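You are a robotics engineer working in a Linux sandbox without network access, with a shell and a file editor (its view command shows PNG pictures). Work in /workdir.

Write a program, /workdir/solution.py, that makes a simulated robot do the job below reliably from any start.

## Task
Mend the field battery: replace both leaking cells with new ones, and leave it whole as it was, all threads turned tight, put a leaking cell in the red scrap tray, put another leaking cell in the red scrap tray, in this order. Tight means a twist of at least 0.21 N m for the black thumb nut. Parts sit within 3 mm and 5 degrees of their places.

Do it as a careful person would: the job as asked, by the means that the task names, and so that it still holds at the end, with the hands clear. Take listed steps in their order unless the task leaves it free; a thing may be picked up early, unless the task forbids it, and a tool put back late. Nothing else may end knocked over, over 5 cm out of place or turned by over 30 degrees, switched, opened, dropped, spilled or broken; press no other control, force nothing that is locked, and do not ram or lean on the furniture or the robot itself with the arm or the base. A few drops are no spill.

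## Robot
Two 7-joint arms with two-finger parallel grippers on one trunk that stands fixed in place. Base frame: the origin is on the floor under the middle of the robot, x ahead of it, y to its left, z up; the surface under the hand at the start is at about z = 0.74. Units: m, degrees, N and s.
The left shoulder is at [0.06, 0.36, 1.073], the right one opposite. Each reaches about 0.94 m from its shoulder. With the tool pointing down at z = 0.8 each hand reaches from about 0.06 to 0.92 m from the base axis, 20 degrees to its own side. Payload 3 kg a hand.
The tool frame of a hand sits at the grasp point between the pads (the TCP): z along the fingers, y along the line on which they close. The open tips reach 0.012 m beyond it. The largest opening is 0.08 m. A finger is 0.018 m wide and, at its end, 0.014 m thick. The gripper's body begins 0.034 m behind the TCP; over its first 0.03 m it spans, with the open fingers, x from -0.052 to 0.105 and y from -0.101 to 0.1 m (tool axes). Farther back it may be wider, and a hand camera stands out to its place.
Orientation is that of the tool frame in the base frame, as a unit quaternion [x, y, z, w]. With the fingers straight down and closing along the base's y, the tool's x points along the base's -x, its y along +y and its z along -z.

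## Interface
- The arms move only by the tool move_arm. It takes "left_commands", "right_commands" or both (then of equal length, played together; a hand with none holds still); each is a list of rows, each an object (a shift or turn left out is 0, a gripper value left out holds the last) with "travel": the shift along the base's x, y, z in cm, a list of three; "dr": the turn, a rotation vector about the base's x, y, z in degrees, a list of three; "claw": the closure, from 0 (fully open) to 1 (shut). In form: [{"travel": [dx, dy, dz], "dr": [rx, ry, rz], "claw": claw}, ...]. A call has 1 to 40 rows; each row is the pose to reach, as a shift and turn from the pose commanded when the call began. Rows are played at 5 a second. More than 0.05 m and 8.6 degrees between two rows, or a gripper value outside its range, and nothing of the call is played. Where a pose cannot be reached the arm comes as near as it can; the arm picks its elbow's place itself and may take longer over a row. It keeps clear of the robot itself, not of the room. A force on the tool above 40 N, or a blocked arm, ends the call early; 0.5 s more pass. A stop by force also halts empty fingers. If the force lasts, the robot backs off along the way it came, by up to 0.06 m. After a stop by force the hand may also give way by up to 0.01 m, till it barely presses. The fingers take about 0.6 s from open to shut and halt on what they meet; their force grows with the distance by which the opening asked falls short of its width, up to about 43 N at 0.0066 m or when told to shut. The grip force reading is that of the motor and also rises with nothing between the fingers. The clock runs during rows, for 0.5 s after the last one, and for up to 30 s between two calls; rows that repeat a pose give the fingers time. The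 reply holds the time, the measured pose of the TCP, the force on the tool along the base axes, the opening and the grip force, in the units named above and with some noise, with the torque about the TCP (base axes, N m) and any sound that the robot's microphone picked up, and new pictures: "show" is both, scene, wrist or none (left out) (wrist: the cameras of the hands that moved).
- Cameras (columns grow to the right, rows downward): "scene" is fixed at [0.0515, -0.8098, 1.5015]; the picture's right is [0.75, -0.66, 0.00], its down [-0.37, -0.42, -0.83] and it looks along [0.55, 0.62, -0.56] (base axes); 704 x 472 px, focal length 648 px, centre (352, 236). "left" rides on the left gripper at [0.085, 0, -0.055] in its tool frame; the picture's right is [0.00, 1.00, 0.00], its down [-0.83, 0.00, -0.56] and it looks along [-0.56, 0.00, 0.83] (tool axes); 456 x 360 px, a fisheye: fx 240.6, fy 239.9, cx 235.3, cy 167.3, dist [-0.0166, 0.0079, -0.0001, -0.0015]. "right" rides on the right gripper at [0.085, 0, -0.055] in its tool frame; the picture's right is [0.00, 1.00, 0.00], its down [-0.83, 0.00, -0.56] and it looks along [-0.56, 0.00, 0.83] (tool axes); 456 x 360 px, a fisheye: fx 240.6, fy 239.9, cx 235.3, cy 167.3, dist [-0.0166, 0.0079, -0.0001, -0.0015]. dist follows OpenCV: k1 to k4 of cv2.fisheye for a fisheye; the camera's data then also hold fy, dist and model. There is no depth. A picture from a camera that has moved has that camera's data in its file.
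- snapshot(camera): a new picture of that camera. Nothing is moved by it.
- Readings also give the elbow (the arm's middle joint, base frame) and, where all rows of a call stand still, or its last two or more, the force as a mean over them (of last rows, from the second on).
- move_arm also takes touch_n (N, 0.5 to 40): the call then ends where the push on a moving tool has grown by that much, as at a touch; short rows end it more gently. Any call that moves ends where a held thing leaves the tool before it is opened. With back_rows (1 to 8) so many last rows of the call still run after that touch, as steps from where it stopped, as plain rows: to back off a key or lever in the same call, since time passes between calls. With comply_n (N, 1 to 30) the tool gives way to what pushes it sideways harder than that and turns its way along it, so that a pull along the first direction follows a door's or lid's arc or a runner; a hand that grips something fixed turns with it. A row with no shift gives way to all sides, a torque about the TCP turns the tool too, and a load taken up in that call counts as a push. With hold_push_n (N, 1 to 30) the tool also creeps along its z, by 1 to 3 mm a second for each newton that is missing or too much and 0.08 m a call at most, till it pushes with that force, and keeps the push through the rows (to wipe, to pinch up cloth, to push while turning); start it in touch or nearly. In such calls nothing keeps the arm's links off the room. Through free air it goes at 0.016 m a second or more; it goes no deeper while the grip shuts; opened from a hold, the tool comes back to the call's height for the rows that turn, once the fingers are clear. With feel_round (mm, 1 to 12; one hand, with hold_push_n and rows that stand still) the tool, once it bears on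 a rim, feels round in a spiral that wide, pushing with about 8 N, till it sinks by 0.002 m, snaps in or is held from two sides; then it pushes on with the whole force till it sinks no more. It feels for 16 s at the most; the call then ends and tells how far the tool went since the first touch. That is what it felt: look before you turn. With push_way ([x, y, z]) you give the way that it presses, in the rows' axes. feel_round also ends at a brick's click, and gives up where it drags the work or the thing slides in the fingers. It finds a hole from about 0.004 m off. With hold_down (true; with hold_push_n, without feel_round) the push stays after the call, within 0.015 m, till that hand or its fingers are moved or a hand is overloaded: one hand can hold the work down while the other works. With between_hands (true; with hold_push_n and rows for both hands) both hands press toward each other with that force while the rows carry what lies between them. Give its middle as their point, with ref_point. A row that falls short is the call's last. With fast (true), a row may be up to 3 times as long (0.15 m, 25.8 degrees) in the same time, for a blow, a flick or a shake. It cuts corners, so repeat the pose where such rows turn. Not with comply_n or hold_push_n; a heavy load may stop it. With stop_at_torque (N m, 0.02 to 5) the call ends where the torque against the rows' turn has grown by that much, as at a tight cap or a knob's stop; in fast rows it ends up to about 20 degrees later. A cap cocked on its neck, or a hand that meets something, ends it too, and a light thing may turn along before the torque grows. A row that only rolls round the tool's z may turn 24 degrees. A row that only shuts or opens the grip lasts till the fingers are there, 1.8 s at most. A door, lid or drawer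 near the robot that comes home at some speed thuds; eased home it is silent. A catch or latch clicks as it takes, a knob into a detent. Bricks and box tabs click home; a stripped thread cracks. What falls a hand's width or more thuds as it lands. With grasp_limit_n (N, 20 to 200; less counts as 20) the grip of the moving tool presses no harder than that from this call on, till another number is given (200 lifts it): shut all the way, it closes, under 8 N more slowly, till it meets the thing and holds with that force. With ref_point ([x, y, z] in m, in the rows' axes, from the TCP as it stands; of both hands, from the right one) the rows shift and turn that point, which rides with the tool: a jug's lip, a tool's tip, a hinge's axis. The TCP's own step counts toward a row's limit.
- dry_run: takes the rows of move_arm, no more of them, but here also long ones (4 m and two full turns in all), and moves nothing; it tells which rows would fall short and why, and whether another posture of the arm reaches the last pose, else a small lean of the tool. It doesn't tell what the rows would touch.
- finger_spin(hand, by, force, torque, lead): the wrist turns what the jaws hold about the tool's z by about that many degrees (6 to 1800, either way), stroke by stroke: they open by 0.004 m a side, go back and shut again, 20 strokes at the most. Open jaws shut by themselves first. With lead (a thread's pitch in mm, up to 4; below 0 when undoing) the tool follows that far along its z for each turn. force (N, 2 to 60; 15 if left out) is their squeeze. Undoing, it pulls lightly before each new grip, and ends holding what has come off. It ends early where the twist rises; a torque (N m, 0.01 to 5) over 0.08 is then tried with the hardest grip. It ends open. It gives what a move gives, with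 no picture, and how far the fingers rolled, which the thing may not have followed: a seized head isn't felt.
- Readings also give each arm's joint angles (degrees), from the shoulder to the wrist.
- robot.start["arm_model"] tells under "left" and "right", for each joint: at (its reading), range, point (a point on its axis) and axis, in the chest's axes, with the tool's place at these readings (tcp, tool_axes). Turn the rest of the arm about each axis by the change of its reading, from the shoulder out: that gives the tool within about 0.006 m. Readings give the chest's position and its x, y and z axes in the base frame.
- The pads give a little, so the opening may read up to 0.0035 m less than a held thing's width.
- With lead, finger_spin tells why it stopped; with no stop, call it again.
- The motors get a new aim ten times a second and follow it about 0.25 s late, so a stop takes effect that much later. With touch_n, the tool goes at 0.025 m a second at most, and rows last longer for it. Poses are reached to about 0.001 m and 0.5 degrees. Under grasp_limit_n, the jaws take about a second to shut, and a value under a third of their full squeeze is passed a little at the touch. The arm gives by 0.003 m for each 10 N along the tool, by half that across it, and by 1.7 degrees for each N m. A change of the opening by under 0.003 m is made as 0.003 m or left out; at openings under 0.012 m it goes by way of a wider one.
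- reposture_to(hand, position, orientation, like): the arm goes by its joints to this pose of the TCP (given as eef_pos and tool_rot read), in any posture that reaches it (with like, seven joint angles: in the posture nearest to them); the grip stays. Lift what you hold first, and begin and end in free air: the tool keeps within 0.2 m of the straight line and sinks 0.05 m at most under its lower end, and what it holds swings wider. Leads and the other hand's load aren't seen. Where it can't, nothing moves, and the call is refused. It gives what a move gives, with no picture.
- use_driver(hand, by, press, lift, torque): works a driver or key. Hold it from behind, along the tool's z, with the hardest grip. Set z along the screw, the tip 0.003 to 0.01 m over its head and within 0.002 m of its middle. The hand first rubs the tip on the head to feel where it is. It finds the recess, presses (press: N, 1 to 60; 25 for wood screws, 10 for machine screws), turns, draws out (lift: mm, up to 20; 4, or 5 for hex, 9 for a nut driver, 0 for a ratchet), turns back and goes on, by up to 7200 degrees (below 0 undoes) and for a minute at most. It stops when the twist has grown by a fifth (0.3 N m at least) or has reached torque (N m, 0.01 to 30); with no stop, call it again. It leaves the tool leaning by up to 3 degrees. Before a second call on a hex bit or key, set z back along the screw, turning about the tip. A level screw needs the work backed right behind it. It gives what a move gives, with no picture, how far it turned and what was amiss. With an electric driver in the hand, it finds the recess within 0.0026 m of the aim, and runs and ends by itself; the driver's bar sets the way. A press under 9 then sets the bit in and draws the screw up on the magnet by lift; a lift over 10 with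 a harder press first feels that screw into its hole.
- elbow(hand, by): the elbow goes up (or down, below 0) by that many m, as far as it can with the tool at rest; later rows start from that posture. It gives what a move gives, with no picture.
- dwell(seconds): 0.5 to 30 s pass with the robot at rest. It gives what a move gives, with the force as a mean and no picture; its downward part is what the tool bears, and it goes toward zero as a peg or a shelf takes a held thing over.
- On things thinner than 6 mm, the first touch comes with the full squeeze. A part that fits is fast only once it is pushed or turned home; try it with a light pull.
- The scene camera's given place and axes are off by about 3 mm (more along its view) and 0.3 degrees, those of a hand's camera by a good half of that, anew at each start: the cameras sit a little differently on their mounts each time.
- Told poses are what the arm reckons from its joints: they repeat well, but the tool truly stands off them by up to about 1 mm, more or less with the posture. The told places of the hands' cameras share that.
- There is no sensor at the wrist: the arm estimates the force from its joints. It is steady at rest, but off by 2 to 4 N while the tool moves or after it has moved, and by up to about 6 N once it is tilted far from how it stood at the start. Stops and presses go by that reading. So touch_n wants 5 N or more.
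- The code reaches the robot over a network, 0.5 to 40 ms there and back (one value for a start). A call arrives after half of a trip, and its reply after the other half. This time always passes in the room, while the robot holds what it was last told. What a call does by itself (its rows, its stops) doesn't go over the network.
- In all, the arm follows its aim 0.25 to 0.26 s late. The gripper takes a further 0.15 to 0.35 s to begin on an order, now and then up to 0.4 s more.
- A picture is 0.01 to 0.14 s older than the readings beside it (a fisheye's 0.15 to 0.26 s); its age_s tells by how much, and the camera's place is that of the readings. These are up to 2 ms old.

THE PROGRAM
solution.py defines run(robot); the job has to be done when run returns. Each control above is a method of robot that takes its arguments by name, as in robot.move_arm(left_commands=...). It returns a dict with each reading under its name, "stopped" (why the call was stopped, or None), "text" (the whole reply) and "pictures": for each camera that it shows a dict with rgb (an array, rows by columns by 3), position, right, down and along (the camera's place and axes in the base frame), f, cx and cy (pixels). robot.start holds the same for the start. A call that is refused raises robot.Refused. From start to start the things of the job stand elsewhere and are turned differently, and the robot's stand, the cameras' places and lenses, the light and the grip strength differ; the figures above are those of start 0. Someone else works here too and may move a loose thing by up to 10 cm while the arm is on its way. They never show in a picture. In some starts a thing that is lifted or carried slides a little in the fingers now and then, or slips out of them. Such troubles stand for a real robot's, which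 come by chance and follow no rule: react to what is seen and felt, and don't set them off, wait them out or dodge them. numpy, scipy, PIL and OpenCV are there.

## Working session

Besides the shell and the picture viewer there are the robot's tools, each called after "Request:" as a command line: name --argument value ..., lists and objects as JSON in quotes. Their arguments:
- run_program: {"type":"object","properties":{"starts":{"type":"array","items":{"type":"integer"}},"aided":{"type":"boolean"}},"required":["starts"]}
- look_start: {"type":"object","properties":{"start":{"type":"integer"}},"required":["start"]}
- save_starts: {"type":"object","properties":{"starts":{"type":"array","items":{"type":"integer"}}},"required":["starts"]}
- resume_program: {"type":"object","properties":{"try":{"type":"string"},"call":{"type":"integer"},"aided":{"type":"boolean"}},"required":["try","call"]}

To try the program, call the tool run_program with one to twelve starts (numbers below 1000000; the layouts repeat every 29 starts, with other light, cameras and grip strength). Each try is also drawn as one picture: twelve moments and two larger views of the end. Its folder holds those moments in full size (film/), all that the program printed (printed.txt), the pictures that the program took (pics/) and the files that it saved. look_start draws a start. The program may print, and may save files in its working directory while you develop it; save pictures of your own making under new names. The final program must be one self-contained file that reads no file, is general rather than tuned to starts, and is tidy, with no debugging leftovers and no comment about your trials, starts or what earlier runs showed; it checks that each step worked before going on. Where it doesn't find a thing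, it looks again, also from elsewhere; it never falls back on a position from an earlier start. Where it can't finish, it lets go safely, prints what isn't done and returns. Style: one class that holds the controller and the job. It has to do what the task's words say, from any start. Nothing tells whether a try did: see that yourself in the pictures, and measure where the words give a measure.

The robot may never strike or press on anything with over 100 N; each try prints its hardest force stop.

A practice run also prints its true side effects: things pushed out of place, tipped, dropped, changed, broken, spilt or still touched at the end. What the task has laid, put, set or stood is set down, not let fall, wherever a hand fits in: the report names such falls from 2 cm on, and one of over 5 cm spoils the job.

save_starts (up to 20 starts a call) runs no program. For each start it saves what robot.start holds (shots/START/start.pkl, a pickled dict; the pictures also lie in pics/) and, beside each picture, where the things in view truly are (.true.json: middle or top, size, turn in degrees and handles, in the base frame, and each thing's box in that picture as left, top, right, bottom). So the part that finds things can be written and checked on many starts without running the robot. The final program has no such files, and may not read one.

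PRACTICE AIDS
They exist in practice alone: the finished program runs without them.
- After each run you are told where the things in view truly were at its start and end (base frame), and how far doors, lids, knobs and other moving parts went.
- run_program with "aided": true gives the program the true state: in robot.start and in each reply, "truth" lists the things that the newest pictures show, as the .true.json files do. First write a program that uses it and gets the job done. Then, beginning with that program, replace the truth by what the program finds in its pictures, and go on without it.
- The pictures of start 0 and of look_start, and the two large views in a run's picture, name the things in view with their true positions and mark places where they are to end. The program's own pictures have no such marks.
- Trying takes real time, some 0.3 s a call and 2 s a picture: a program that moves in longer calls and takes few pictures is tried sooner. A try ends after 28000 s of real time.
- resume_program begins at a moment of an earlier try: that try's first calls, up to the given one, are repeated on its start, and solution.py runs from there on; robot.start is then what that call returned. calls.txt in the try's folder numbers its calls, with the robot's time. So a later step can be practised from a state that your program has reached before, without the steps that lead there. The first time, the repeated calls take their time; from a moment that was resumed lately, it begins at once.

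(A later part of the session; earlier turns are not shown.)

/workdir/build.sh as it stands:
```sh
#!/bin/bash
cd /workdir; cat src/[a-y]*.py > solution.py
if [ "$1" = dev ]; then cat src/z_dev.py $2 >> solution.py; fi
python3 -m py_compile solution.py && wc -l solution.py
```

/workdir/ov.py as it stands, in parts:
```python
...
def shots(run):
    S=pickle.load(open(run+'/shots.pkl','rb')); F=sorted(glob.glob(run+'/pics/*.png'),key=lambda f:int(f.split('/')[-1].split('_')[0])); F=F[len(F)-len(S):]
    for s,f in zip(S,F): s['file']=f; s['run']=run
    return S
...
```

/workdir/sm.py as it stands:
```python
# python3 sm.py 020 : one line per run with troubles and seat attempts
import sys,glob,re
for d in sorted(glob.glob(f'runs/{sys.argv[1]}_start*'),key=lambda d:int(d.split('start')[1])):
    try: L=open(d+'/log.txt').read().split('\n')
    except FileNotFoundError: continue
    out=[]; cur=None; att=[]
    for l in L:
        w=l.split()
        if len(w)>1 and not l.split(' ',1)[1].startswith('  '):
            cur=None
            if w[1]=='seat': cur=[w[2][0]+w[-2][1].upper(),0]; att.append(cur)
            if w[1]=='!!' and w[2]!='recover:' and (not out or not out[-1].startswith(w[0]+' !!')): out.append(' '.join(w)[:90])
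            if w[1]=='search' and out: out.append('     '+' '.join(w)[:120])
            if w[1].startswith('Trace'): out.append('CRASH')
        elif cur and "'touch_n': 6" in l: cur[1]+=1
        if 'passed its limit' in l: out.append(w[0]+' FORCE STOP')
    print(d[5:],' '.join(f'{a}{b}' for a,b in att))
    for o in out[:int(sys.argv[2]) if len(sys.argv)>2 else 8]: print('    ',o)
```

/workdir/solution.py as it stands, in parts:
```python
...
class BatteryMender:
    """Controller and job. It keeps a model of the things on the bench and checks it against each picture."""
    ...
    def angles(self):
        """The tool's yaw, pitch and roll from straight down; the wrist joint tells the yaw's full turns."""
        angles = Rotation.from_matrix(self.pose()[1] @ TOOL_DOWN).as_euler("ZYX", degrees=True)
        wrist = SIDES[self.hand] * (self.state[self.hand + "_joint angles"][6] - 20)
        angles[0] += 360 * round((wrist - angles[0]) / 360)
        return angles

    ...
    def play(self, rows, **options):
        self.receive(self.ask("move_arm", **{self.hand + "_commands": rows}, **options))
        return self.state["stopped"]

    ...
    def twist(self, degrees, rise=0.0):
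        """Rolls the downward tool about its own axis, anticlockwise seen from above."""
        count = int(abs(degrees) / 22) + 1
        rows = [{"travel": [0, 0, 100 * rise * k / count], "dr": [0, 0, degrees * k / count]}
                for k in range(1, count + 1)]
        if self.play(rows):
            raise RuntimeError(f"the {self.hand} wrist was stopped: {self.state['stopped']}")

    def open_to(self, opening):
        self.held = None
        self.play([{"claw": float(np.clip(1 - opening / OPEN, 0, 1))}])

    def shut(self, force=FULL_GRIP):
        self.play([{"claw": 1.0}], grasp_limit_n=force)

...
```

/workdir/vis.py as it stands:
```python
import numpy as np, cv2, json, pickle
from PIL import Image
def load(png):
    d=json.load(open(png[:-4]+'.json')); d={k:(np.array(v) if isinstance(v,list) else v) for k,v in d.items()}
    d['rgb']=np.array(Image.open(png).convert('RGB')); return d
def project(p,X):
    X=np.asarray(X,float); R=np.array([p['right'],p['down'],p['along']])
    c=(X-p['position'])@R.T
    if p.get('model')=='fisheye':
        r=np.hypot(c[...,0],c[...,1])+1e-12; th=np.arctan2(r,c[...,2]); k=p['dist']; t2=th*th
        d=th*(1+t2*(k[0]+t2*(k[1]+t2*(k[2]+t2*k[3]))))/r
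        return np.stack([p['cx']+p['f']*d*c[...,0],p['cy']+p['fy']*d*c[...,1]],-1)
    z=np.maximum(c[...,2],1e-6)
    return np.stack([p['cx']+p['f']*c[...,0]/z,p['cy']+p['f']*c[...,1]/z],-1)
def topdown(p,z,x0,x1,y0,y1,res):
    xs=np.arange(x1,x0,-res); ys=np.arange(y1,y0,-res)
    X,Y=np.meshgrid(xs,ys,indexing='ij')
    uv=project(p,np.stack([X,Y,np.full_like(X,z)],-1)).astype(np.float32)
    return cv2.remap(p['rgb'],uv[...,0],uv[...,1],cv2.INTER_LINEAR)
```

```bash
cd /workdir && grep -il "crack" runs/022*/log.txt; awk '$1>=533 && $1<=590' runs/022_start1/log.txt | cut -c1-150 | sed 's/move r//; s/\[0.0, 0.0, 0.0\]//; s/  */ /g' | head -60; grep -ho "\['[a-z][^]]*\]$" runs/022*/log.txt | sed 's/[-0-9.]\+/N/g' | sort | uniq -c | sort -rn | head -20
```

```text
533 t844.3 12r -> [0.5833, -0.1597, 0.8392] [-159.6, 0.4, -0.2] F[0.2, -1.4, 3.4] T-0.13 w0.0412 j7 -140.2 
534 t845.3 2r [-0.02, 0.02, 0.08] -> [0.5835, -0.1598, 0.8401] [-159.9, -0.1, 0.1] F[-0.5, -0.8, 2.7] T-0.15 w0.0412 j7 -140.1 
535 t846.6 1r [] 1.0 {'grasp_limit_n': 35} -> [0.5836, -0.1601, 0.8402] [-160.0, -0.2, -0.0] F[-0.3, -0.6, 2.5] T-0.14 w0.0288 j7 -140.2 
536 t847.5 1r -> [0.5836, -0.1602, 0.8401] [-179.8, -0.2, 0.1] F[0.6, -2.2, 2.5] T0.19 w0.029 j7 -121.7 
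537 t848.2 1r -> [0.5836, -0.1602, 0.84] [160.2, -0.2, 0.0] F[0.0, -1.9, 2.8] T0.07 w0.029 j7 -102.7 
538 t849.0 1r -> [0.5835, -0.1602, 0.8399] [140.5, -0.3, 0.1] F[1.9, -2.0, 2.0] T0.3 w0.0292 j7 -84.6 
539 t849.7 1r -> [0.5833, -0.1599, 0.8398] [120.5, -0.4, -0.0] F[-1.1, -1.4, 2.3] T0.22 w0.0288 j7 -66.0 
540 t850.5 1r -> [0.5834, -0.1598, 0.8396] [100.3, -0.5, -0.0] F[0.4, -1.5, 1.4] T0.21 w0.029 j7 -47.8 
541 t851.4 1r -> [0.5833, -0.16, 0.8395] [79.9, -0.5, 0.0] F[-0.4, -3.3, 1.3] T0.01 w0.029 j7 -28.8 
542 t852.1 1r -> [0.5836, -0.1595, 0.8396] [60.1, -0.1, 0.1] F[-0.4, -2.3, 2.5] T-0.03 w0.0288 j7 -11.2 
543 t853.6 1r -> [0.5838, -0.1596, 0.8395] [40.0, -0.2, -0.1] F[-0.4, -1.7, 1.9] T-0.1 w0.0292 j7 6.7 
544 t854.4 1r -> [0.5845, -0.1596, 0.8403] [20.3, -0.3, -0.1] F[1.6, -3.2, 2.1] T0.08 w0.0288 j7 25.0 
545 t856.1 1r [] 0.48375 -> [0.5842, -0.1594, 0.8403] [19.9, -0.3, -0.1] F[-0.8, -1.4, 2.3] T-0.18 w0.0408 j7 25.3 
546 t858.4 9r -> [0.5837, -0.1593, 0.8401] [-159.9, 0.0, 0.0] F[-0.1, -1.0, 2.8] T-0.14 w0.0408 j7 -140.1 
547 t859.4 2r [-0.06, -0.02, -0.01] -> [0.583, -0.1597, 0.8401] [-160.1, 0.0, 0.0] F[-0.8, -1.8, 2.5] T-0.2 w0.0408 j7 -140.0 
548 t860.9 1r [] 1.0 {'grasp_limit_n': 35} -> [0.5831, -0.16, 0.84] [-160.1, 0.0, 0.0] F[-1.0, -2.5, 3.2] T-0.07 w0.0288 j7 -140.0 
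549 t861.7 1r -> [0.5831, -0.1599, 0.84] [-179.7, -0.1, 0.1] F[-0.4, -1.6, 2.0] T0.16 w0.0292 j7 -121.6 
550 t862.4 1r -> [0.583, -0.1599, 0.8398] [160.1, 0.0, 0.1] F[2.1, -1.8, 2.1] T0.16 w0.0288 j7 -102.2 
551 t863.2 1r -> [0.5829, -0.1599, 0.8396] [140.4, -0.3, -0.0] F[2.3, 0.3, 1.7] T0.33 w0.0292 j7 -84.2 
552 t864.1 1r -> [0.5828, -0.1596, 0.8396] [120.5, -0.3, 0.0] F[0.4, 0.1, 2.1] T0.2 w0.0288 j7 -65.6 
553 t864.8 1r -> [0.583, -0.1596, 0.8398] [100.6, -0.4, 0.0] F[0.6, -1.4, 2.2] T0.22 w0.029 j7 -47.6 
554 t865.6 1r -> [0.5831, -0.1593, 0.8398] [79.9, -0.5, 0.0] F[2.4, 0.0, 2.5] T0.0 w0.0292 j7 -28.7 
555 t866.3 1r -> [0.5831, -0.1596, 0.8396] [59.9, -0.3, 0.1] F[3.0, 1.5, 3.1] T0.04 w0.0288 j7 -10.9 
556 t867.1 1r -> [0.583, -0.1599, 0.8396] [40.1, -0.4, -0.2] F[-0.1, -0.1, 2.5] T0.17 w0.0292 j7 7.4 
557 t868.0 1r -> [0.583, -0.1599, 0.8397] [20.1, -0.5, -0.1] F[-1.6, -1.9, 2.4] T0.03 w0.0288 j7 25.0 
558 t869.1 1r [] 0.48375 -> [0.583, -0.1599, 0.8398] [19.6, -0.5, -0.1] F[0.1, -1.7, 2.0] T-0.19 w0.0408 j7 25.5 
559 t871.6 9r -> [0.5831, -0.1598, 0.8399] [-159.9, -0.4, 0.1] F[-0.1, -1.7, 3.0] T-0.04 w0.0408 j7 -140.3 
560 t872.6 2r [0.0, 0.03, 0.01] -> [0.5831, -0.1598, 0.8401] [-160.0, 0.1, -0.3] F[0.1, -0.9, 2.4] T-0.01 w0.0408 j7 -140.0 
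561 t873.9 1r [] 1.0 {'grasp_limit_n': 35} -> [0.5831, -0.1599, 0.8401] [-160.0, 0.2, -0.2] F[0.6, -0.9, 2.3] T0.05 w0.0288 j7 -140.0 
562 t874.7 1r -> [0.5829, -0.1599, 0.84] [-179.4, 0.1, 0.0] F[1.1, -1.3, 2.5] T0.21 w0.0292 j7 -121.5 
563 t875.4 1r -> [0.5829, -0.1599, 0.8399] [160.3, 0.1, 0.1] F[-0.6, -1.2, 2.4] T0.07 w0.0288 j7 -102.2 
564 t876.2 1r -> [0.5824, -0.1597, 0.8396] [140.7, 0.0, 0.1] F[0.0, -0.9, 2.6] T0.26 w0.0292 j7 -84.1 
565 t877.1 1r -> [0.5825, -0.1592, 0.8396] [120.3, -0.2, -0.0] F[-1.8, -0.9, 2.2] T0.18 w0.0288 j7 -65.1 
566 t877.9 1r -> [0.5828, -0.1599, 0.8396] [100.6, 0.1, -0.1] F[-0.1, -0.4, 2.2] T0.15 w0.029 j7 -47.2 
567 t878.7 1r -> [0.5828, -0.1598, 0.8395] [80.2, 0.0, 0.0] F[0.4, -1.1, 3.2] T0.13 w0.0292 j7 -28.5 
568 t880.2 1r -> [0.5829, -0.1598, 0.8394] [60.0, 0.0, 0.0] F[0.1, -1.5, 2.1] T0.01 w0.0288 j7 -10.6 
569 t880.9 1r -> [0.5829, -0.1597, 0.84] [40.2, -0.1, -0.1] F[-0.9, -1.5, 1.7] T0.14 w0.0292 j7 6.9 
570 t881.7 1r -> [0.583, -0.1599, 0.8405] [20.5, -0.1, -0.1] F[0.1, -1.7, -0.4] T0.2 w0.0288 j7 24.9 
571 t883.4 1r [] 0.48375 -> [0.5829, -0.1599, 0.8404] [19.9, -0.1, -0.1] F[0.0, -0.6, 1.7] T-0.07 w0.0408 j7 25.4 
572 t885.7 9r -> [0.5828, -0.1603, 0.8406] [-159.4, 0.2, 0.2] F[-0.7, -0.4, 2.2] T-0.09 w0.0408 j7 -140.2 
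573 t886.7 2r [0.03, 0.08, -0.06] -> [0.5834, -0.1583, 0.8393] [-160.4, 0.2, -0.2] F[0.6, -1.6, 3.4] T-0.08 w0.0408 j7 -139.3 
574 t887.8 1r [] 1.0 {'grasp_limit_n': 200} -> [0.5836, -0.1593, 0.8391] [-160.4, 0.0, -0.1] F[0.7, -4.1, 2.8] T-0.15 w0.0288 j7 -139.3 
575 t888.6 1r -> [0.5835, -0.1597, 0.839] [179.9, -0.1, 0.1] F[-0.4, -5.0, 3.2] T0.27 w0.0292 j7 -120.9 
576 t889.3 1r -> [0.5836, -0.16, 0.8389] [160.0, 0.1, -0.0] F[0.6, -6.9, 2.5] T0.22 w0.0288 j7 -101.8 
577 t890.1 1r -> [0.5828, -0.1603, 0.8389] [140.1, -0.3, -0.0] F[-0.6, -3.5, 3.2] T0.41 w0.0292 j7 -83.5 
578 t890.8 1r -> [0.582, -0.1595, 0.8389] [120.2, -0.3, -0.1] F[-2.9, -4.7, 2.1] T0.16 w0.0288 j7 -65.3 
579 t891.6 1r -> [0.5819, -0.1582, 0.8389] [100.3, 0.1, -0.1] F[-2.8, -2.4, 1.8] T0.28 w0.0288 j7 -46.3 
580 t892.3 1r -> [0.5826, -0.1582, 0.8388] [79.8, -0.3, -0.1] F[-0.6, 0.3, 3.1] T-0.04 w0.029 j7 -28.1 
581 t893.1 1r -> [0.583, -0.1585, 0.839] [59.7, -0.2, -0.3] F[-2.8, -2.1, 2.3] T0.08 w0.0288 j7 -9.3 
582 t893.8 1r -> [0.5835, -0.1583, 0.8391] [39.9, -0.2, -0.1] F[-0.1, -2.0, 1.1] T0.09 w0.0292 j7 7.9 
583 t894.8 1r -> [0.5837, -0.1588, 0.839] [19.9, -0.2, -0.0] F[3.2, -2.6, 2.0] T0.32 w0.0288 j7 25.5 
584 t895.9 1r [] 0.48375 -> [0.583, -0.1581, 0.839] [19.3, -0.2, -0.2] F[1.4, -1.6, 1.7] T0.0 w0.0408 j7 26.1 
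585 t898.3 9r -> [0.5831, -0.159, 0.8398] [-159.4, -0.2, -0.4] F[0.1, -1.4, 2.0] T-0.15 w0.0408 j7 -140.5 
586 t899.2 2r [0.0, -0.05, 0.02] -> [0.5832, -0.159, 0.8398] [-160.1, 0.0, 0.0] F[-0.5, -0.1, 2.4] T-0.09 w0.0408 j7 -139.5 
587 t900.4 1r [] 1.0 {'grasp_limit_n': 200} -> [0.5833, -0.1593, 0.8397] [-160.7, -0.0, 0.1] F[-0.3, -0.7, 2.6] T-0.26 w0.0288 j7 -139.0 
588 t901.1 1r -> [0.5835, -0.1595, 0.8395] [180.0, 0.0, 0.1] F[1.7, -2.7, 1.4] T0.3 w0.0292 j7 -120.9 
589 t901.9 1r -> [0.5836, -0.16, 0.8393] [160.1, -0.1, 0.1] F[-0.6, -4.5, 3.3] T0.28 w0.0288 j7 -102.1 
590 t902.6 1r -> [0.5831, -0.1604, 0.8393] [140.3, 0.2, 0.2] F[-1.2, -5.3, 3.8] T0.41 w0.0292 j7 -83.6 
     51 ['fingers rolled: N', 'strokes: N', 'stopped: it has come off its thread and is still held']
      3 ['stopped in row N (right hand): the held thing left the tool; the commanded pose is now the measured one']
      3 ['stopped in row N (left hand): the held thing left the tool; the commanded pose is now the measured one']
      1 ['heard: thud', 'stopped in row N (left hand): the held thing left the tool; the commanded pose is now the measured one']
      1 ['fingers rolled: N', 'strokes: N']
```

```bash
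cd /workdir && cat > x_tq.py <<'E'


def run(robot):
    m = BatteryMender(robot); m.hand = "right"
    T = lambda: m.state["right_ft_torque"][2]
    def still(n=4): m.play([{}] * n); return T()
    def creep(deg, n, **k):
        return m.play([{"dr": [0, 0, -deg * (i + 1) / n]} for i in range(n)] + [{"dr": [0, 0, -deg]}] * 3, **k)
    for force in (35, 200):
        for rep in range(3):
            b = still(); m.shut(force); b2 = still()
            out = []
            for i in range(4):
                creep(4, 8); out.append(T())
            s = still(); yaw = m.angles()[0]
            m.open_to(.041); o = T(); o2 = still()
            fr = []
            for i in range(3):
                creep(4, 8); fr.append(T())
            print(force, "before", b, "shut", b2, "creep", out, "still", s, round(yaw, 1), "open", o, o2, "free", fr)
    m.twist(150)
    for lim in (.1, .2, .3, .4):
        r = []
        for k in range(2):
            a = m.angles()[0]; s = creep(12, 6, stop_at_torque=lim); r.append(("free", bool(s), round(a - m.angles()[0], 1)))
        m.shut(200)
        for k in range(2):
            a = m.angles()[0]; s = creep(12, 6, stop_at_torque=lim); r.append(("held", bool(s), round(a - m.angles()[0], 1), T()))
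            m.open_to(.041); m.shut(200)
        m.open_to(.041)
        print(lim, r)
E
./build.sh && cat x_tq.py >> solution.py
```

```text
1187 solution.py
```

Request:
resume_program --try "runs/022_start1" --call 547

```text
start 1: the program ran to its end; ended at 1078 s after 119 calls; force stops 0; side effects: none; picture: runs/023_start1/film.png
truly, at the start (base frame, m): blue dry cell middle [0.585, 0.115, 0.778], turned -90.0 degrees; blue dry cell middle [0.585, 0.069, 0.778], turned -90.0 degrees; blue dry cell middle [0.591, -0.35, 0.77], turned -65.0 degrees; blue dry cell middle [0.511, -0.297, 0.776], turned -99.0 degrees; blue dry cell middle [0.585, -0.069, 0.778], turned -90.0 degrees; blue dry cell middle [0.585, -0.115, 0.778], turned -90.0 degrees; yellow cell link middle [0.585, 0.092, 0.819], turned -90.0 degrees; yellow cell link middle [0.585, 0.0, 0.819], turned -90.0 degrees; yellow cell link middle [0.585, -0.092, 0.819], turned -90.0 degrees; clamp bar middle [0.585, 0.0, 0.82], turned -90.0 degrees; black thumb nut middle [0.585, 0.16, 0.833], turned -90.0 degrees; black thumb nut middle [0.585, -0.16, 0.833], turned -90.0 degrees; leaking cell middle [0.585, 0.023, 0.778], turned -90.0 degrees; leaking cell middle [0.585, -0.023, 0.778], turned -90.0 degrees; cells scrap top [0.5, 0.282, 0.744], turned -123.0 degrees; red scrap tray middle [0.5, 0.282, 0.76], turned -123.0 degrees
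truly, at the end (base frame, m): blue dry cell middle [0.586, 0.114, 0.778], turned -91.0 degrees; blue dry cell middle [0.585, 0.069, 0.778], turned -91.0 degrees; blue dry cell middle [0.585, 0.022, 0.778], turned -51.0 degrees; blue dry cell middle [0.585, -0.023, 0.778], turned -101.0 degrees; blue dry cell middle [0.584, -0.069, 0.778], turned -90.0 degrees; blue dry cell middle [0.583, -0.115, 0.778], turned -91.0 degrees; yellow cell link middle [0.585, 0.092, 0.819], turned -91.0 degrees; yellow cell link middle [0.585, 0.0, 0.819], turned -90.0 degrees; yellow cell link middle [0.584, -0.092, 0.819], turned -91.0 degrees; clamp bar middle [0.584, 0.0, 0.82], turned -91.0 degrees; black thumb nut middle [0.586, 0.16, 0.833], turned -21.0 degrees; black thumb nut middle [0.583, -0.16, 0.833], turned -157.0 degrees; leaking cell middle [0.464, 0.45, 0.77], turned -89.0 degrees; leaking cell middle [0.367, 0.354, 0.77], turned -45.0 degrees; cells scrap top [0.5, 0.282, 0.744], turned -123.0 degrees; cell holder middle [0.585, 0.0, 0.789], turned -91.0 degrees
35 before -0.19 shut -0.04 creep [-0.06, 0.11, 0.12, 0.27] still 0.06 184.2 open -0.01 -0.02 free [-0.11, -0.07, -0.09]
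35 before -0.09 shut -0.29 creep [0.01, 0.27, 0.0, -0.03] still -0.15 155.9 open -0.24 -0.24 free [-0.12, -0.09, -0.03]
35 before -0.03 shut 0.05 creep [0.1, 0.08, 0.06, -0.07] still -0.2 128.0 open -0.1 -0.09 free [-0.16, -0.24, -0.22]
200 before -0.21 shut -0.25 creep [0.19, 0.01, 0.12, 0.29] still 0.22 100.7 open 0.0 0.01 free [-0.09, -0.19, -0.14]
200 before -0.15 shut -0.12 creep [0.21, 0.14, 0.27, 0.28] still 0.17 72.4 open -0.08 -0.08 free [0.0, -0.13, -0.05]
200 before -0.04 shut -0.14 creep [0.39, 0.24, 0.21, 0.21] still 0.28 44.0 open -0.05 -0.05 free [-0.12, -0.12, -0.21]
0.1 [('free', False, np.float64(12.4)), ('free', True, np.float64(6.0)), ('held', True, np.float64(0.1), -0.15), ('held', True, np.float64(0.5), -0.22)]
0.2 [('free', False, np.float64(12.1)), ('free', False, np.float64(11.9)), ('held', True, np.float64(0.4), -0.23), ('held', True, np.float64(0.8), -0.22)]
0.3 [('free', False, np.float64(12.2)), ('free', False, np.float64(11.7)), ('held', True, np.float64(0.5), -0.33), ('held', True, np.float64(0.8), -0.32)]
0.4 [('free', False, np.float64(11.7)), ('free', False, np.float64(12.0)), ('held', False, np.float64(12.0), -0.11), ('held', True, np.float64(1.9), -0.3)]
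```

```bash
cd /workdir && cat > lg.sh <<'E'
#!/bin/bash
# lg.sh run from to [m]  (m: with moves)
if [ "$4" = m ]; then awk -v a=$2 -v b=$3 '$1>=a && $1<=b' runs/$1/log.txt | sed 's/move //; s/  */ /g; s/, /,/g' | cut -c1-170
else awk -v a=$2 -v b=$3 '$1>=a && $1<=b' runs/$1/log.txt | grep -v "^[0-9]*   \(move\|dry\)" | sed 's/  */ /g; s/, /,/g' | cut -c1-150; fi
E
chmod +x lg.sh; python3 sm.py 022 4 | grep -v "bears only"; n=$(grep -m1 '!!' runs/022_start6/log.txt | cut -d' ' -f1); ./lg.sh 022_start6 $((n-12)) $((n+32))
```

```text
022_start0 nR1 nR1 lR1 bR1 nR1 nL1
022_start1 nR1 nR1 lR1 bL1 nL1 nR1 nR1 nR2 nR1 nR1 nR1 nR1 nR1 nR1 nR1
022_start3 nR1 nR1 lL1 bR1 nR2 nL1 nL2 nL1 nL1 nL2 nL1 nL2 nL1 nL1 nL1
022_start4 
     192 !! take: the bar slipped out of the fingers
          206 search bar True [0.7717, 0.112, 0.746] up 1.0 err [186.7, 62.0, -74.0] tilt 0 5.2s
          211 search bar False [0.7717, 0.112, 0.746] up 1.0 err [186.7, 62.0, -74.0] tilt 0 0.0s
          211 search bar False [0.7717, 0.112, 0.746] up 1.0 err [186.7, 62.0, -74.0] tilt 0 0.3s
022_start5 nR1 nR1 lR1 bR4 bR4 bR0 bR4 bR4 bR4 bR4 bR4
     328 !! take: the bar slipped out of the fingers
          342 search bar True [0.4967, -0.0664, 0.746] up 1.0 err [0.7, -1.4, -0.0] tilt 0 6.1s
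          347 search bar True [0.4945, -0.0858, 0.746] up 1.0 err [-1.5, -20.8, -0.0] tilt 0 0.3s
          351 search bar True [0.4949, -0.086, 0.746] up 1.0 err [-1.1, -21.0, -0.0] tilt 0 0.4s
022_start6 
     160 !! park: the nut is not where it was
          194 search nut False [0.4805, 0.1284, 0.7475] up 1.0 err [-0.5, -0.6, -0.5] tilt 0 0.2s
     194 !! park: the nut is not where it was
          229 search nut False [0.4796, 0.1283, 0.7475] up 1.0 err [-0.4, -0.7, -0.5] tilt 0 0.2s
022_start8 nR1 nR1 lL1 bR3 nR1 nL2 nL1 nL1
     160 !! park: the nut is not where it was
022_start10 nR1 nR1 lL1 bR1 nR1 nR1 nL1
          787 search leaking cell True [0.7908, 0.1041, 0.7565] up 0.0 err [13.8, 4.1, -0.5] tilt 90 0.2s
          792 search leaking cell True [0.7762, 0.0999, 0.7565] up 0.0 err [-0.8, -0.1, -0.5] tilt 90 0.2s
          813 search leaking cell True [0.4924, 0.256, 0.7705] up 1.0 err [-1.6, -1.0, 0.5] tilt 0 0.2s
022_start11 nR1 nR1 lR1 bR1 nR1 nL1
     156 !! park: the nut slipped out of the fingers
          170 search nut True [0.633, -0.0623, 0.7475] up 1.0 err [1.0, 1.7, -0.5] tilt 0 1.5s
          175 search nut True [0.6318, -0.0631, 0.7475] up 1.0 err [-0.2, 0.9, -0.5] tilt 0 0.2s
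          178 search nut True [0.6325, -0.0628, 0.7475] up 1.0 err [0.5, 1.2, -0.5] tilt 0 0.3s
022_start12 nR2 nR1 lR1 bL1 nL1 nR1 nR2 nR1 nR2 nR1 nR1
022_start13 nR1 nR1 lR1 bR1 nR1 nL1
022_start14 nR1 nR1 lR1 bR1 nR1 nL1 nL1
     237 !! park: the leaking cell slipped out of the fingers
          249 search leaking cell True [0.5409, 0.0749, 0.7565] up 0.0 err [0.9, -0.1, -0.5] tilt 90 1.9s
          254 search leaking cell True [0.5408, 0.0746, 0.7565] up 0.0 err [0.8, -0.4, -0.5] tilt 90 0.2s
          257 search leaking cell True [0.5422, 0.0743, 0.7565] up 0.0 err [2.2, -0.7, -0.5] tilt 90 0.5s
148 fing l t268.3 1r [] {'by': -720,'force': 25,'lead': -1.25} -> [0.5852,0.2092,0.8538] [120.5,0.1,-0.1] F[-0.7,-0.3,-1.9] T0.15 w0.029 j7 119.4 ['fi
150 look #20
150 fit nut 0.60 at [0.5851,0.2092,0.8474] h89.6 up 1.0 moved [-0.1,0.0,0.1] err [0.1,-0.8,0.4] tilt 0
152 park nut [left] t271.5
155 look #21
155 grip nut 0.92 [-0.1,0.1,7.0] pitch 0.0 tilt 0.1 err [-0.5,-0.0,-0.5] tilt 1
160 look #22
160 fit nut 0.39 at [0.4804,0.1282,0.7475] h-31.1 up 1.0 moved [-0.2,0.0,0.0] err [-0.6,-0.8,-0.5] tilt 0
160 search nut False [0.4806,0.1282,0.7475] up 1.0 err [-0.4,-0.8,-0.5] tilt 0 0.2s
160 !! park: the nut is not where it was
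160 recover nut [left] t285.6
165 look #23
167 look #24
171 look #25
173 look #26
173 fit holder 0.64 at [0.5835,0.0483,0.74] h89.8 up 1.0 moved [-0.1,-1.0,0.0] 
173 fit nut 0.92 at [0.4789,-0.0641,0.7475] h-159.8 up 1.0 moved [-1.6,-0.6,0.0] err [-1.1,-1.1,-0.5] tilt 0
173 fit nut 0.85 at [0.4791,0.1281,0.7475] h-31.1 up 1.0 moved [-1.4,-0.1,0.0] err [-1.9,-0.9,-0.5] tilt 0
173 fit tray 0.53 at [0.5428,0.332,0.76] h15.9 up 1.0 moved [-0.6,1.2,0.0] 
173 fit new cell 0.69 at [0.5373,-0.2093,0.7755] h0.0 up -1.0 moved [-2.4,-0.6,-0.7] err [-0.7,-1.3,-0.5] tilt 180
173 fit new cell 0.73 at [0.6172,-0.3224,0.7702] h0.0 up 1.0 moved [-1.3,-0.8,-1.8] err [0.2,-1.4,0.2] tilt 0
174 take nut [left] t304.9
175 grasp [0.0,0.0,6.0] [0.0,0.0,0.0] w0.0293 o0.053 easy True merit 0.077 0.1s
178 look #27
178 fit nut 0.98 at [0.4801,0.128,0.7475] h-31.1 up 1.0 moved [0.9,-0.1,0.0] err [-0.9,-1.0,-0.5] tilt 0
181 look #28
181 fit nut 0.68 at [0.4799,0.1282,0.7475] h-31.1 up 1.0 moved [-0.1,0.2,0.0] err [-1.1,-0.8,-0.5] tilt 0
184 look #29
184 fit nut 0.38 at [0.4801,0.1287,0.7476] h-31.1 up 1.0 moved [0.2,0.1,0.1] err [-0.9,-0.3,-0.4] tilt 0
186 park nut [left] t319.6
189 look #30
189 grip nut 0.94 [-0.9,0.1,6.5] pitch 0.0 tilt 0.1 err [0.1,-0.6,0.3] tilt 0
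```

```bash
cd /workdir && cat ov.py | head -50; cat dev.py | head -60; python3 ov.py runs/022_start6 v/a.png 3 1 22 22c 29 29c 30 30c
```

```text
# python3 ov.py RUN out.png cols zoom shot... : overlays of the model as it stood when the NEXT picture was taken (or 'p' suffix: prior)
from dev import *
import sys,types
def shots(run):
    S=pickle.load(open(run+'/shots.pkl','rb')); F=sorted(glob.glob(run+'/pics/*.png'),key=lambda f:int(f.split('/')[-1].split('_')[0])); F=F[len(F)-len(S):]
    for s,f in zip(S,F): s['file']=f; s['run']=run
    return S
def restore(m,S,k):
    sh=S[k]; s=bare(m); s.mount=sh['mount']; s.bench_hue=dict(sh['hue']); s.hand=sh['hand']
    s.things=[types.SimpleNamespace(**{'way_up':0,'astray':False,**t,'identity':object(),'solids':m.SOLIDS[t['kind']]}) for t in sh['things']]; s.battery=[s.things[i] for i in sh['battery']]
    s.held=None if sh['held'] is None else s.things[sh['held']]
    s.pose=lambda:sh['pose']; s.width=lambda:sh['width']
    s.angles=lambda:Rot.from_matrix(sh['pose'][1]@m.TOOL_DOWN).as_euler('ZYX',degrees=True); s.grip=types.SimpleNamespace(width=sh['width']); s.shunned=[]; s.bare=np.load(sh['run']+'/bare.npy')
    return s,getview(s,sh)
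def getview(s,sh): return s.make_view(load(sh['file']),sh['hand'],*sh['pose'],sh['width'])
if __name__=='__main__':
    m=module(); run=sys.argv[1]; S=shots(run); ims=[]; z=float(sys.argv[4])
    for a in sys.argv[5:]:
        k=int(a.rstrip('cr')); s,v=restore(m,S,k)
        im=cv2.resize(paint(v),None,fx=2,fy=2) if a.endswith('c') else overlay(s,v,[] if a.endswith('r') else [[t] for t in s.things if np.linalg.norm(t.pos-v.eye)<.45])
        im=cv2.resize(im,None,fx=z/2,fy=z/2,interpolation=cv2.INTER_AREA); cv2.putText(im,a,(5,20),0,.6,(255,255,0),2); ims.append(im)
    sheet(ims,sys.argv[2],int(sys.argv[3]))
import numpy as np, cv2, json, pickle, glob, re
from PIL import Image
from scipy.spatial.transform import Rotation as Rot
from vis import load
def module(parts=None):
    import types
    m=types.ModuleType('m'); src=''.join(open(f).read() for f in (parts or sorted(glob.glob('src/[a-y]*.py'))))
    exec(compile(src,'solution_dev','exec'),m.__dict__); return m
def bare(m):
    s=m.BatteryMender.__new__(m.BatteryMender); s.mount={h:np.zeros(6) for h in('left','right')}; s.things=[]; s.held=None; s.bench_hue={}; G=m.GRID; s.bare=(abs(G[...,0]-.55)<.2)&(abs(G[...,1])<.55); return s
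def probe(run):
    J=json.load(open(run+'/log.json')); F=sorted(glob.glob(run+'/pics/*.png'))[3:]
    return [(t,c,load(f),tr,l) for (t,c,tr,l),f in zip(J,F)]
def pk(run):
    return [(t,c,r['pictures'][c],r.get('truth'),l) for t,c,r,l in pickle.load(open(run+'/log.pkl','rb'))]
def view(s,e):
    t,c,p,tr,l=e
    return s.make_view(p,c,np.array(l[c+'_eef_pos']),Rot.from_quat(l[c+'_tool_rot']).as_matrix(),l[c+'_grip_width'])
def overlay(s,v,groups,others=(),z=2,box=None):
    im=cv2.resize(v.told['rgb'],None,fx=z,fy=z,interpolation=cv2.INTER_CUBIC)
    im=(255*(im/255.)**.75).astype(np.uint8)
    for g in groups:
        o=[t for h in groups if h is not g for t in h]+list(others)
        P,px,n=s.traces(v,g,o)
        if not len(P): continue
        gap,w=s.nearest_edges(v,px,n,2)
        for p,a,b in zip(px,gap,w):
            cv2.circle(im,tuple(np.round(((p+.5)*z-.5)*16).astype(int)),14,(0,255,0) if abs(a)<1.3 and b>.3 else (255,0,255),-1,cv2.LINE_AA,4)
    if box is not None: im=im[box[1]*z:box[3]*z,box[0]*z:box[2]*z]
    return im
def sheet(ims,out,cols):
    h=max(i.shape[0] for i in ims);w=max(i.shape[1] for i in ims)
    W=np.zeros((h*((len(ims)+cols-1)//cols),w*cols,3),np.uint8)
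    for k,i in enumerate(ims): W[h*(k//cols):h*(k//cols)+i.shape[0],w*(k%cols):w*(k%cols)+i.shape[1]]=i
    Image.fromarray(W).save(out)
def battery(s,m,c,yaw=90,parts='hclbn'):
    R=s.yawed(yaw); c=np.array([c[0],c[1],.74]); T=[s.thing('holder',c,R)]
    at=lambda u,z:c+R@[u,0,z]
    for i,u in enumerate(m.POCKETS): T.append(s.thing('new cell',at(u,.0383),R@(m.FLIPPED if i%2==0 else np.eye(3))))
    for u in(-.092,0,.092): T.append(s.thing('link',at(u,.0675),R))
    T.append(s.thing('bar',at(0,.08),R))
    for u in(-.16,.16): T.append(s.thing('nut',at(u,.0935),R))
    return T

def paint(v):
    im=np.zeros(v.colours.shape+(3,),np.uint8)
    for bit,c in((1,(150,200,255)),(2,(0,0,255)),(4,(170,170,170)),(8,(70,70,70)),(16,(200,100,0)),(32,(255,240,0)),(64,(255,0,0))): im[v.colours&bit>0]=c
    return im
```

View /workdir/v/a.png

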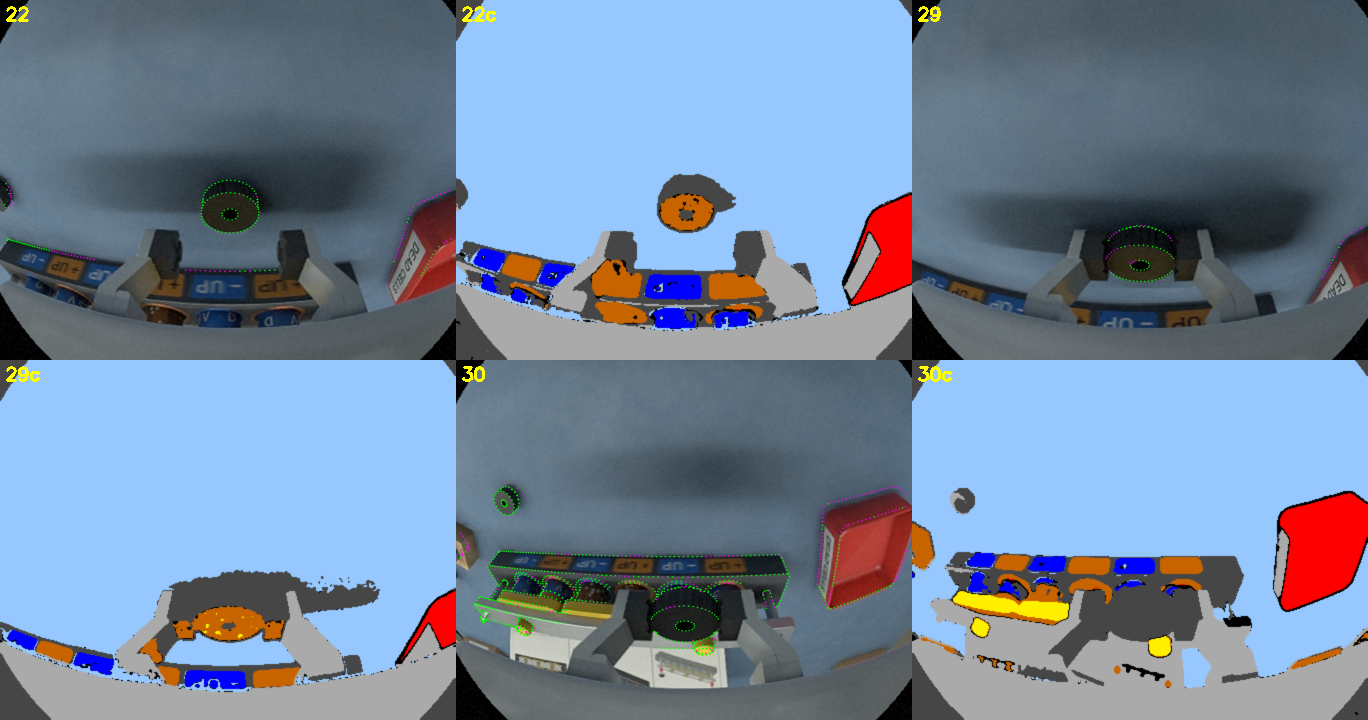

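```bash
cd /workdir && ./lg.sh 022_start10 755 830 | grep -v "look #"; ./lg.sh 022_start10 0 760 | grep "leaking"
```

```text
779 take leaking cell [left] t1232.6
781 grasp [0.0,0.0,22.0] [-165.0,0.0,0.0] w0.0328 o0.057 easy True merit 0.073 0.2s
784 fit leaking cell 0.79 at [0.7059,0.0798,0.7705] h-89.5 up -1.0 moved [0.9,-1.4,0.0] err [-0.1,-0.2,0.5] tilt 180
787 fit leaking cell 0.17 at [0.7059,0.0798,0.7705] h-89.5 up -1.0 moved [0.0,0.0,0.0] err [-71.1,-20.2,13.5] tilt 90
787 search leaking cell True [0.7908,0.1041,0.7565] up 0.0 err [13.8,4.1,-0.5] tilt 90 0.2s
789 grasp [0.0,0.0,2.0] [-162.0,0.0,0.0] w0.0328 o0.057 easy False merit 0.022 0.6s
792 fit leaking cell 0.29 at [0.7908,0.1044,0.7565] h107.3 up 0.0 moved [0.0,0.3,0.0] err [13.8,4.4,-0.5] tilt 90
792 search leaking cell True [0.7762,0.0999,0.7565] up 0.0 err [-0.8,-0.1,-0.5] tilt 90 0.2s
793 grasp [0.0,0.0,2.0] [-162.0,-5.0,0.0] w0.0328 o0.057 easy False merit 0.026 0.7s
796 fit leaking cell 0.77 at [0.7764,0.1001,0.7565] h107.6 up 0.0 moved [0.2,0.1,0.0] err [-0.6,0.1,-0.5] tilt 90
799 fit leaking cell 0.69 at [0.7756,0.0996,0.7565] h107.7 up 0.0 moved [-0.8,-0.5,0.0] err [-1.4,-0.4,-0.5] tilt 90
802 fit leaking cell 0.68 at [0.7754,0.0995,0.7565] h107.6 up 0.0 moved [-0.1,-0.3,0.0] err [-1.6,-0.5,0.5] tilt 90
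804 park leaking cell [left] t1259.3
808 grip leaking cell 0.82 [-0.1,0.4,2.4] pitch 61.8 tilt 23.3 err [-1.2,-0.3,-1.4] tilt 23
813 search leaking cell True [0.4924,0.256,0.7705] up 1.0 err [-1.6,-1.0,0.5] tilt 0 0.2s
813 take leaking cell [left] t1275.3
815 grasp [0.0,0.0,22.0] [-75.0,0.0,0.0] w0.0328 o0.057 easy True merit 0.080 0.1s
818 search leaking cell True [0.4942,0.2567,0.7705] up 1.0 err [0.2,-0.3,0.5] tilt 0 0.2s
821 search leaking cell True [0.4938,0.2562,0.7705] up 1.0 err [-0.2,-0.8,0.5] tilt 0 0.4s
824 fit leaking cell 0.75 at [0.4943,0.256,0.7705] h-0.0 up 1.0 moved [0.1,-0.3,-0.0] err [0.3,-1.0,-0.5] tilt 0
826 scrap tray leaking cell [left] t1293.5
828 fit tray 0.66 at [0.7149,0.2485,0.76] h66.9 up 1.0 moved [1.3,2.0,0.0] err [-0.1,2.5,0.0] tilt 0
205 take leaking cell [left] t352.1
209 fit leaking cell 0.79 at [0.5844,-0.024,0.7783] h0.1 up -1.0 moved [0.2,-0.4,0.0] err [0.4,-1.0,0.3] tilt 180
212 fit leaking cell 0.75 at [0.5848,-0.0249,0.7783] h-0.0 up -1.0 moved [0.1,-0.4,0.0] err [0.8,-1.9,0.3] tilt 180
215 fit leaking cell 0.65 at [0.5846,-0.0248,0.778] h-0.0 up -1.0 moved [0.0,0.1,-0.3] err [-0.4,-1.8,-1.0] tilt 180
217 park leaking cell [left] t367.1
220 grip leaking cell 0.67 [-0.4,0.2,23.8] pitch -1.0 tilt 0.1 err [-3.2,-0.4,-1.9] tilt 179
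225 fit leaking cell 0.72 at [0.7044,0.079,0.7705] h-89.5 up -1.0 moved [-0.7,-0.6,0.0] err [-1.6,-1.0,0.5] tilt 180
225 take leaking cell [left] t380.5
230 fit leaking cell 0.71 at [0.5845,0.022,0.7783] h0.0 up 1.0 moved [0.2,-0.8,0.0] err [0.5,-1.0,0.3] tilt 0
233 fit leaking cell 0.75 at [0.5848,0.0202,0.7783] h-0.1 up 1.0 moved [-0.0,-0.4,0.0] err [0.8,-2.8,0.3] tilt 0
236 fit leaking cell 0.69 at [0.5843,0.0204,0.7781] h-0.1 up 1.0 moved [0.0,0.1,-0.2] err [0.3,-2.6,-0.9] tilt 0
238 park leaking cell [left] t396.2
241 grip leaking cell 0.80 [0.6,0.1,27.3] pitch 0.0 tilt 0.0 err [-0.6,-3.3,-1.9] tilt 0
246 fit leaking cell 0.65 at [0.4973,0.4025,0.7705] h-0.1 up 1.0 moved [0.4,2.3,0.0] err [0.3,-0.5,0.5] tilt 0
490 fit leaking cell 0.69 at [0.7051,0.0812,0.7705] h-89.5 up -1.0 moved [0.7,2.2,0.0] err [-0.9,1.2,0.5] tilt 180
490 fit leaking cell 0.85 at [0.4962,0.403,0.7705] h-0.1 up 1.0 moved [-1.2,0.5,0.0] err [-0.8,0.0,0.5] tilt 0
```

```bash
cd /workdir && ./lg.sh 022_start10 779 812 m | grep -v "fit\|search"; grep -n "look" runs/022_start10/log.txt | awk '$1 ~ /:78[47]$/'; grep "^78[47] " runs/022_start10/log.txt | grep look
```

```text
779 l t1232.6 2r [0.0,0.0,3.0] -> [0.5844,0.1626,0.8701] [-120.3,0.2,-0.1] F[0.4,-1.6,-0.1] T0.02 w0.0449 j7 -100.6 
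779 take leaking cell [left] t1232.6
780 l t1233.6 2r [0.0,0.0,0.24] -> [0.5846,0.1625,0.8722] [-120.3,0.2,-0.1] F[-0.2,-1.1,-0.4] T-0.18 w0.0449 j7 -100.6 
781 grasp [0.0,0.0,22.0] [-165.0,0.0,0.0] w0.0328 o0.057 easy True merit 0.073 0.2s
782 l t1235.8 7r [12.05,-8.13,0.03] -> [0.705,0.0815,0.8724] [-164.9,0.1,0.0] F[-0.9,-1.1,0.0] T0.07 w0.0449 j7 -139.5 
783 l t1237.0 1r [] 0.2899999999999999 -> [0.7049,0.0816,0.8723] [-164.9,0.1,0.0] F[-0.9,-1.1,0.1] T0.07 w0.0569 j7 -139.5 
784 look #89
785 l t1238.0 2r [0.1,-0.18,0.0] -> [0.7062,0.0791,0.8726] [-165.1,-0.5,-0.1] F[0.1,-1.2,-0.5] T-0.01 w0.0569 j7 -139.6 
786 l t1240.7 11r [-0.03,0.07,-5.21] {'touch_n': 8} -> [0.706,0.0798,0.8208] [-164.9,0.1,0.1] F[-0.1,-0.5,0.4] T0.0 w0.0569 j7 -139.0 
787 look #90
788 l t1242.1 3r [0.0,0.0,5.17] -> [0.706,0.0804,0.8724] [-164.9,0.2,0.1] F[-0.4,-1.3,0.2] T0.04 w0.0569 j7 -139.1 
789 grasp [0.0,0.0,2.0] [-162.0,0.0,0.0] w0.0328 o0.057 easy False merit 0.022 0.6s
790 l t1244.1 4r [8.48,2.37,0.01] -> [0.7908,0.1039,0.8717] [-162.9,0.0,-0.1] F[-0.7,0.0,0.8] T-0.07 w0.0569 j7 -141.6 
791 l t1244.8 1r [] 0.2899999999999999 -> [0.7907,0.1037,0.8721] [-162.9,0.0,-0.1] F[-0.4,0.2,0.8] T-0.13 w0.0569 j7 -141.5 
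792 look #91
793 grasp [0.0,0.0,2.0] [-162.0,-5.0,0.0] w0.0328 o0.057 easy False merit 0.026 0.7s
794 l t1246.6 2r [-1.45,-0.38,0.11] -> [0.776,0.1001,0.8736] [-161.9,-4.8,0.2] F[0.1,-0.7,1.0] T-0.1 w0.0569 j7 -141.7 
795 l t1247.4 1r [] 0.2899999999999999 -> [0.7761,0.1,0.8737] [-161.9,-4.8,0.2] F[0.2,-0.8,1.2] T-0.1 w0.0569 j7 -141.7 
796 look #92
797 l t1248.4 2r [0.03,0.01,0.0] -> [0.7763,0.1,0.8737] [-162.5,-5.4,0.1] F[-0.4,-0.6,0.0] T-0.01 w0.0569 j7 -142.3 
798 l t1252.6 18r [0.01,0.01,-8.72] {'touch_n': 8} -> [0.7767,0.1,0.7857] [-162.4,-5.0,-0.2] F[-0.8,-0.5,1.5] T0.0 w0.0569 j7 -142.9 
799 look #93
800 l t1254.5 6r [-0.11,-0.04,-2.72] {'touch_n': 8} -> [0.7757,0.0999,0.7588] [-162.4,-5.0,-0.2] F[0.7,0.3,1.3] T0.18 w0.0569 j7 -142.9 
801 l t1256.1 1r [] 1.0 {'grasp_limit_n': 200} -> [0.7756,0.0999,0.7588] [-162.4,-5.0,-0.2] F[-0.1,-0.3,1.2] T0.17 w0.032 j7 -142.8 
802 look #94
803 l t1257.9 6r [0.0,0.0,2.8] {'touch_n': 25} -> [0.7757,0.1001,0.7864] [-162.4,-5.0,-0.2] F[0.5,-1.6,-1.1] T-0.11 w0.032 j7 -142.7 
804 l t1259.3 4r [0.0,0.0,9.48] -> [0.7756,0.1001,0.8816] [-162.4,-5.0,-0.2] F[0.7,-1.1,-0.6] T-0.06 w0.032 j7 -142.2 
804 park leaking cell [left] t1259.3
806 l t1260.2 2r [0.0,0.0,1.36] -> [0.7756,0.0999,0.8953] [-162.4,-5.0,-0.2] F[-0.6,-1.2,-2.4] T-0.18 w0.032 j7 -142.1 
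807 l t1264.5 10r [-28.16,15.64,-0.01] -> [0.4947,0.2551,0.8958] [-179.2,61.8,0.9] F[-0.2,-0.8,-3.2] T-0.07 w0.032 j7 -9.4 
808 look #95
808 grip leaking cell 0.82 [-0.1,0.4,2.4] pitch 61.8 tilt 23.3 err [-1.2,-0.3,-1.4] tilt 23
809 l t1270.9 23r [-0.08,0.13,-11.26] {'touch_n': 8} -> [0.4933,0.2566,0.7827] [179.7,61.8,-0.3] F[-0.8,-1.5,-0.9] T0.07 w0.032 j7 -11.8 
810 l t1273.2 15r [0.0,0.0,-2.2] {'touch_n': 6} -> [0.493,0.2567,0.7739] [179.7,61.8,-0.3] F[-0.5,-0.9,0.6] T-0.11 w0.032 j7 -11.8 ["stopped in row 9 (left hand): the for
811 l t1274.3 1r [] 0.39 -> [0.4931,0.2568,0.7739] [179.7,61.8,-0.3] F[-0.6,-0.3,1.0] T-0.09 w0.0488 j7 -11.8 
812 l t1275.3 2r [0.0,0.0,3.0] -> [0.4935,0.2573,0.8041] [179.7,61.7,-0.3] F[0.3,-1.9,-0.6] T-0.07 w0.0488 j7 -11.3 
933:784   look #89
937:787   look #90
784   look #89
787   look #90
```

```bash
cd /workdir && python3 ov.py runs/022_start10 v/a.png 3 1 89r 90r 91r; python3 - <<'E'
import pickle
S=pickle.load(open('runs/022_start10/shots.pkl','rb'))
for k in (88,89,90,91):
    print(k,S[k]['t'],[(t['name'],t.get('centre'),t.get('tilt')) for t in S[k]['truth'] if 'leak' in t['name'] or 'tray' in t['name']])
E
```

```text
88 1106.2 [('leaking cell', [0.497, 0.403, 0.77], 0), ('leaking cell', [0.706, 0.08, 0.77], 180), ('red scrap tray', [0.715, 0.246, 0.76], 0)]
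89 1237.0 [('leaking cell', [0.497, 0.403, 0.77], 0), ('leaking cell', [0.706, 0.08, 0.77], 180), ('red scrap tray', [0.715, 0.246, 0.76], 0)]
90 1240.7 [('leaking cell', [0.497, 0.403, 0.77], 0), ('leaking cell', [0.777, 0.1, 0.757], 90), ('red scrap tray', [0.715, 0.246, 0.76], 0)]
91 1244.8 [('leaking cell', [0.497, 0.403, 0.77], 0), ('leaking cell', [0.777, 0.1, 0.757], 90), ('red scrap tray', [0.715, 0.246, 0.76], 0)]
```

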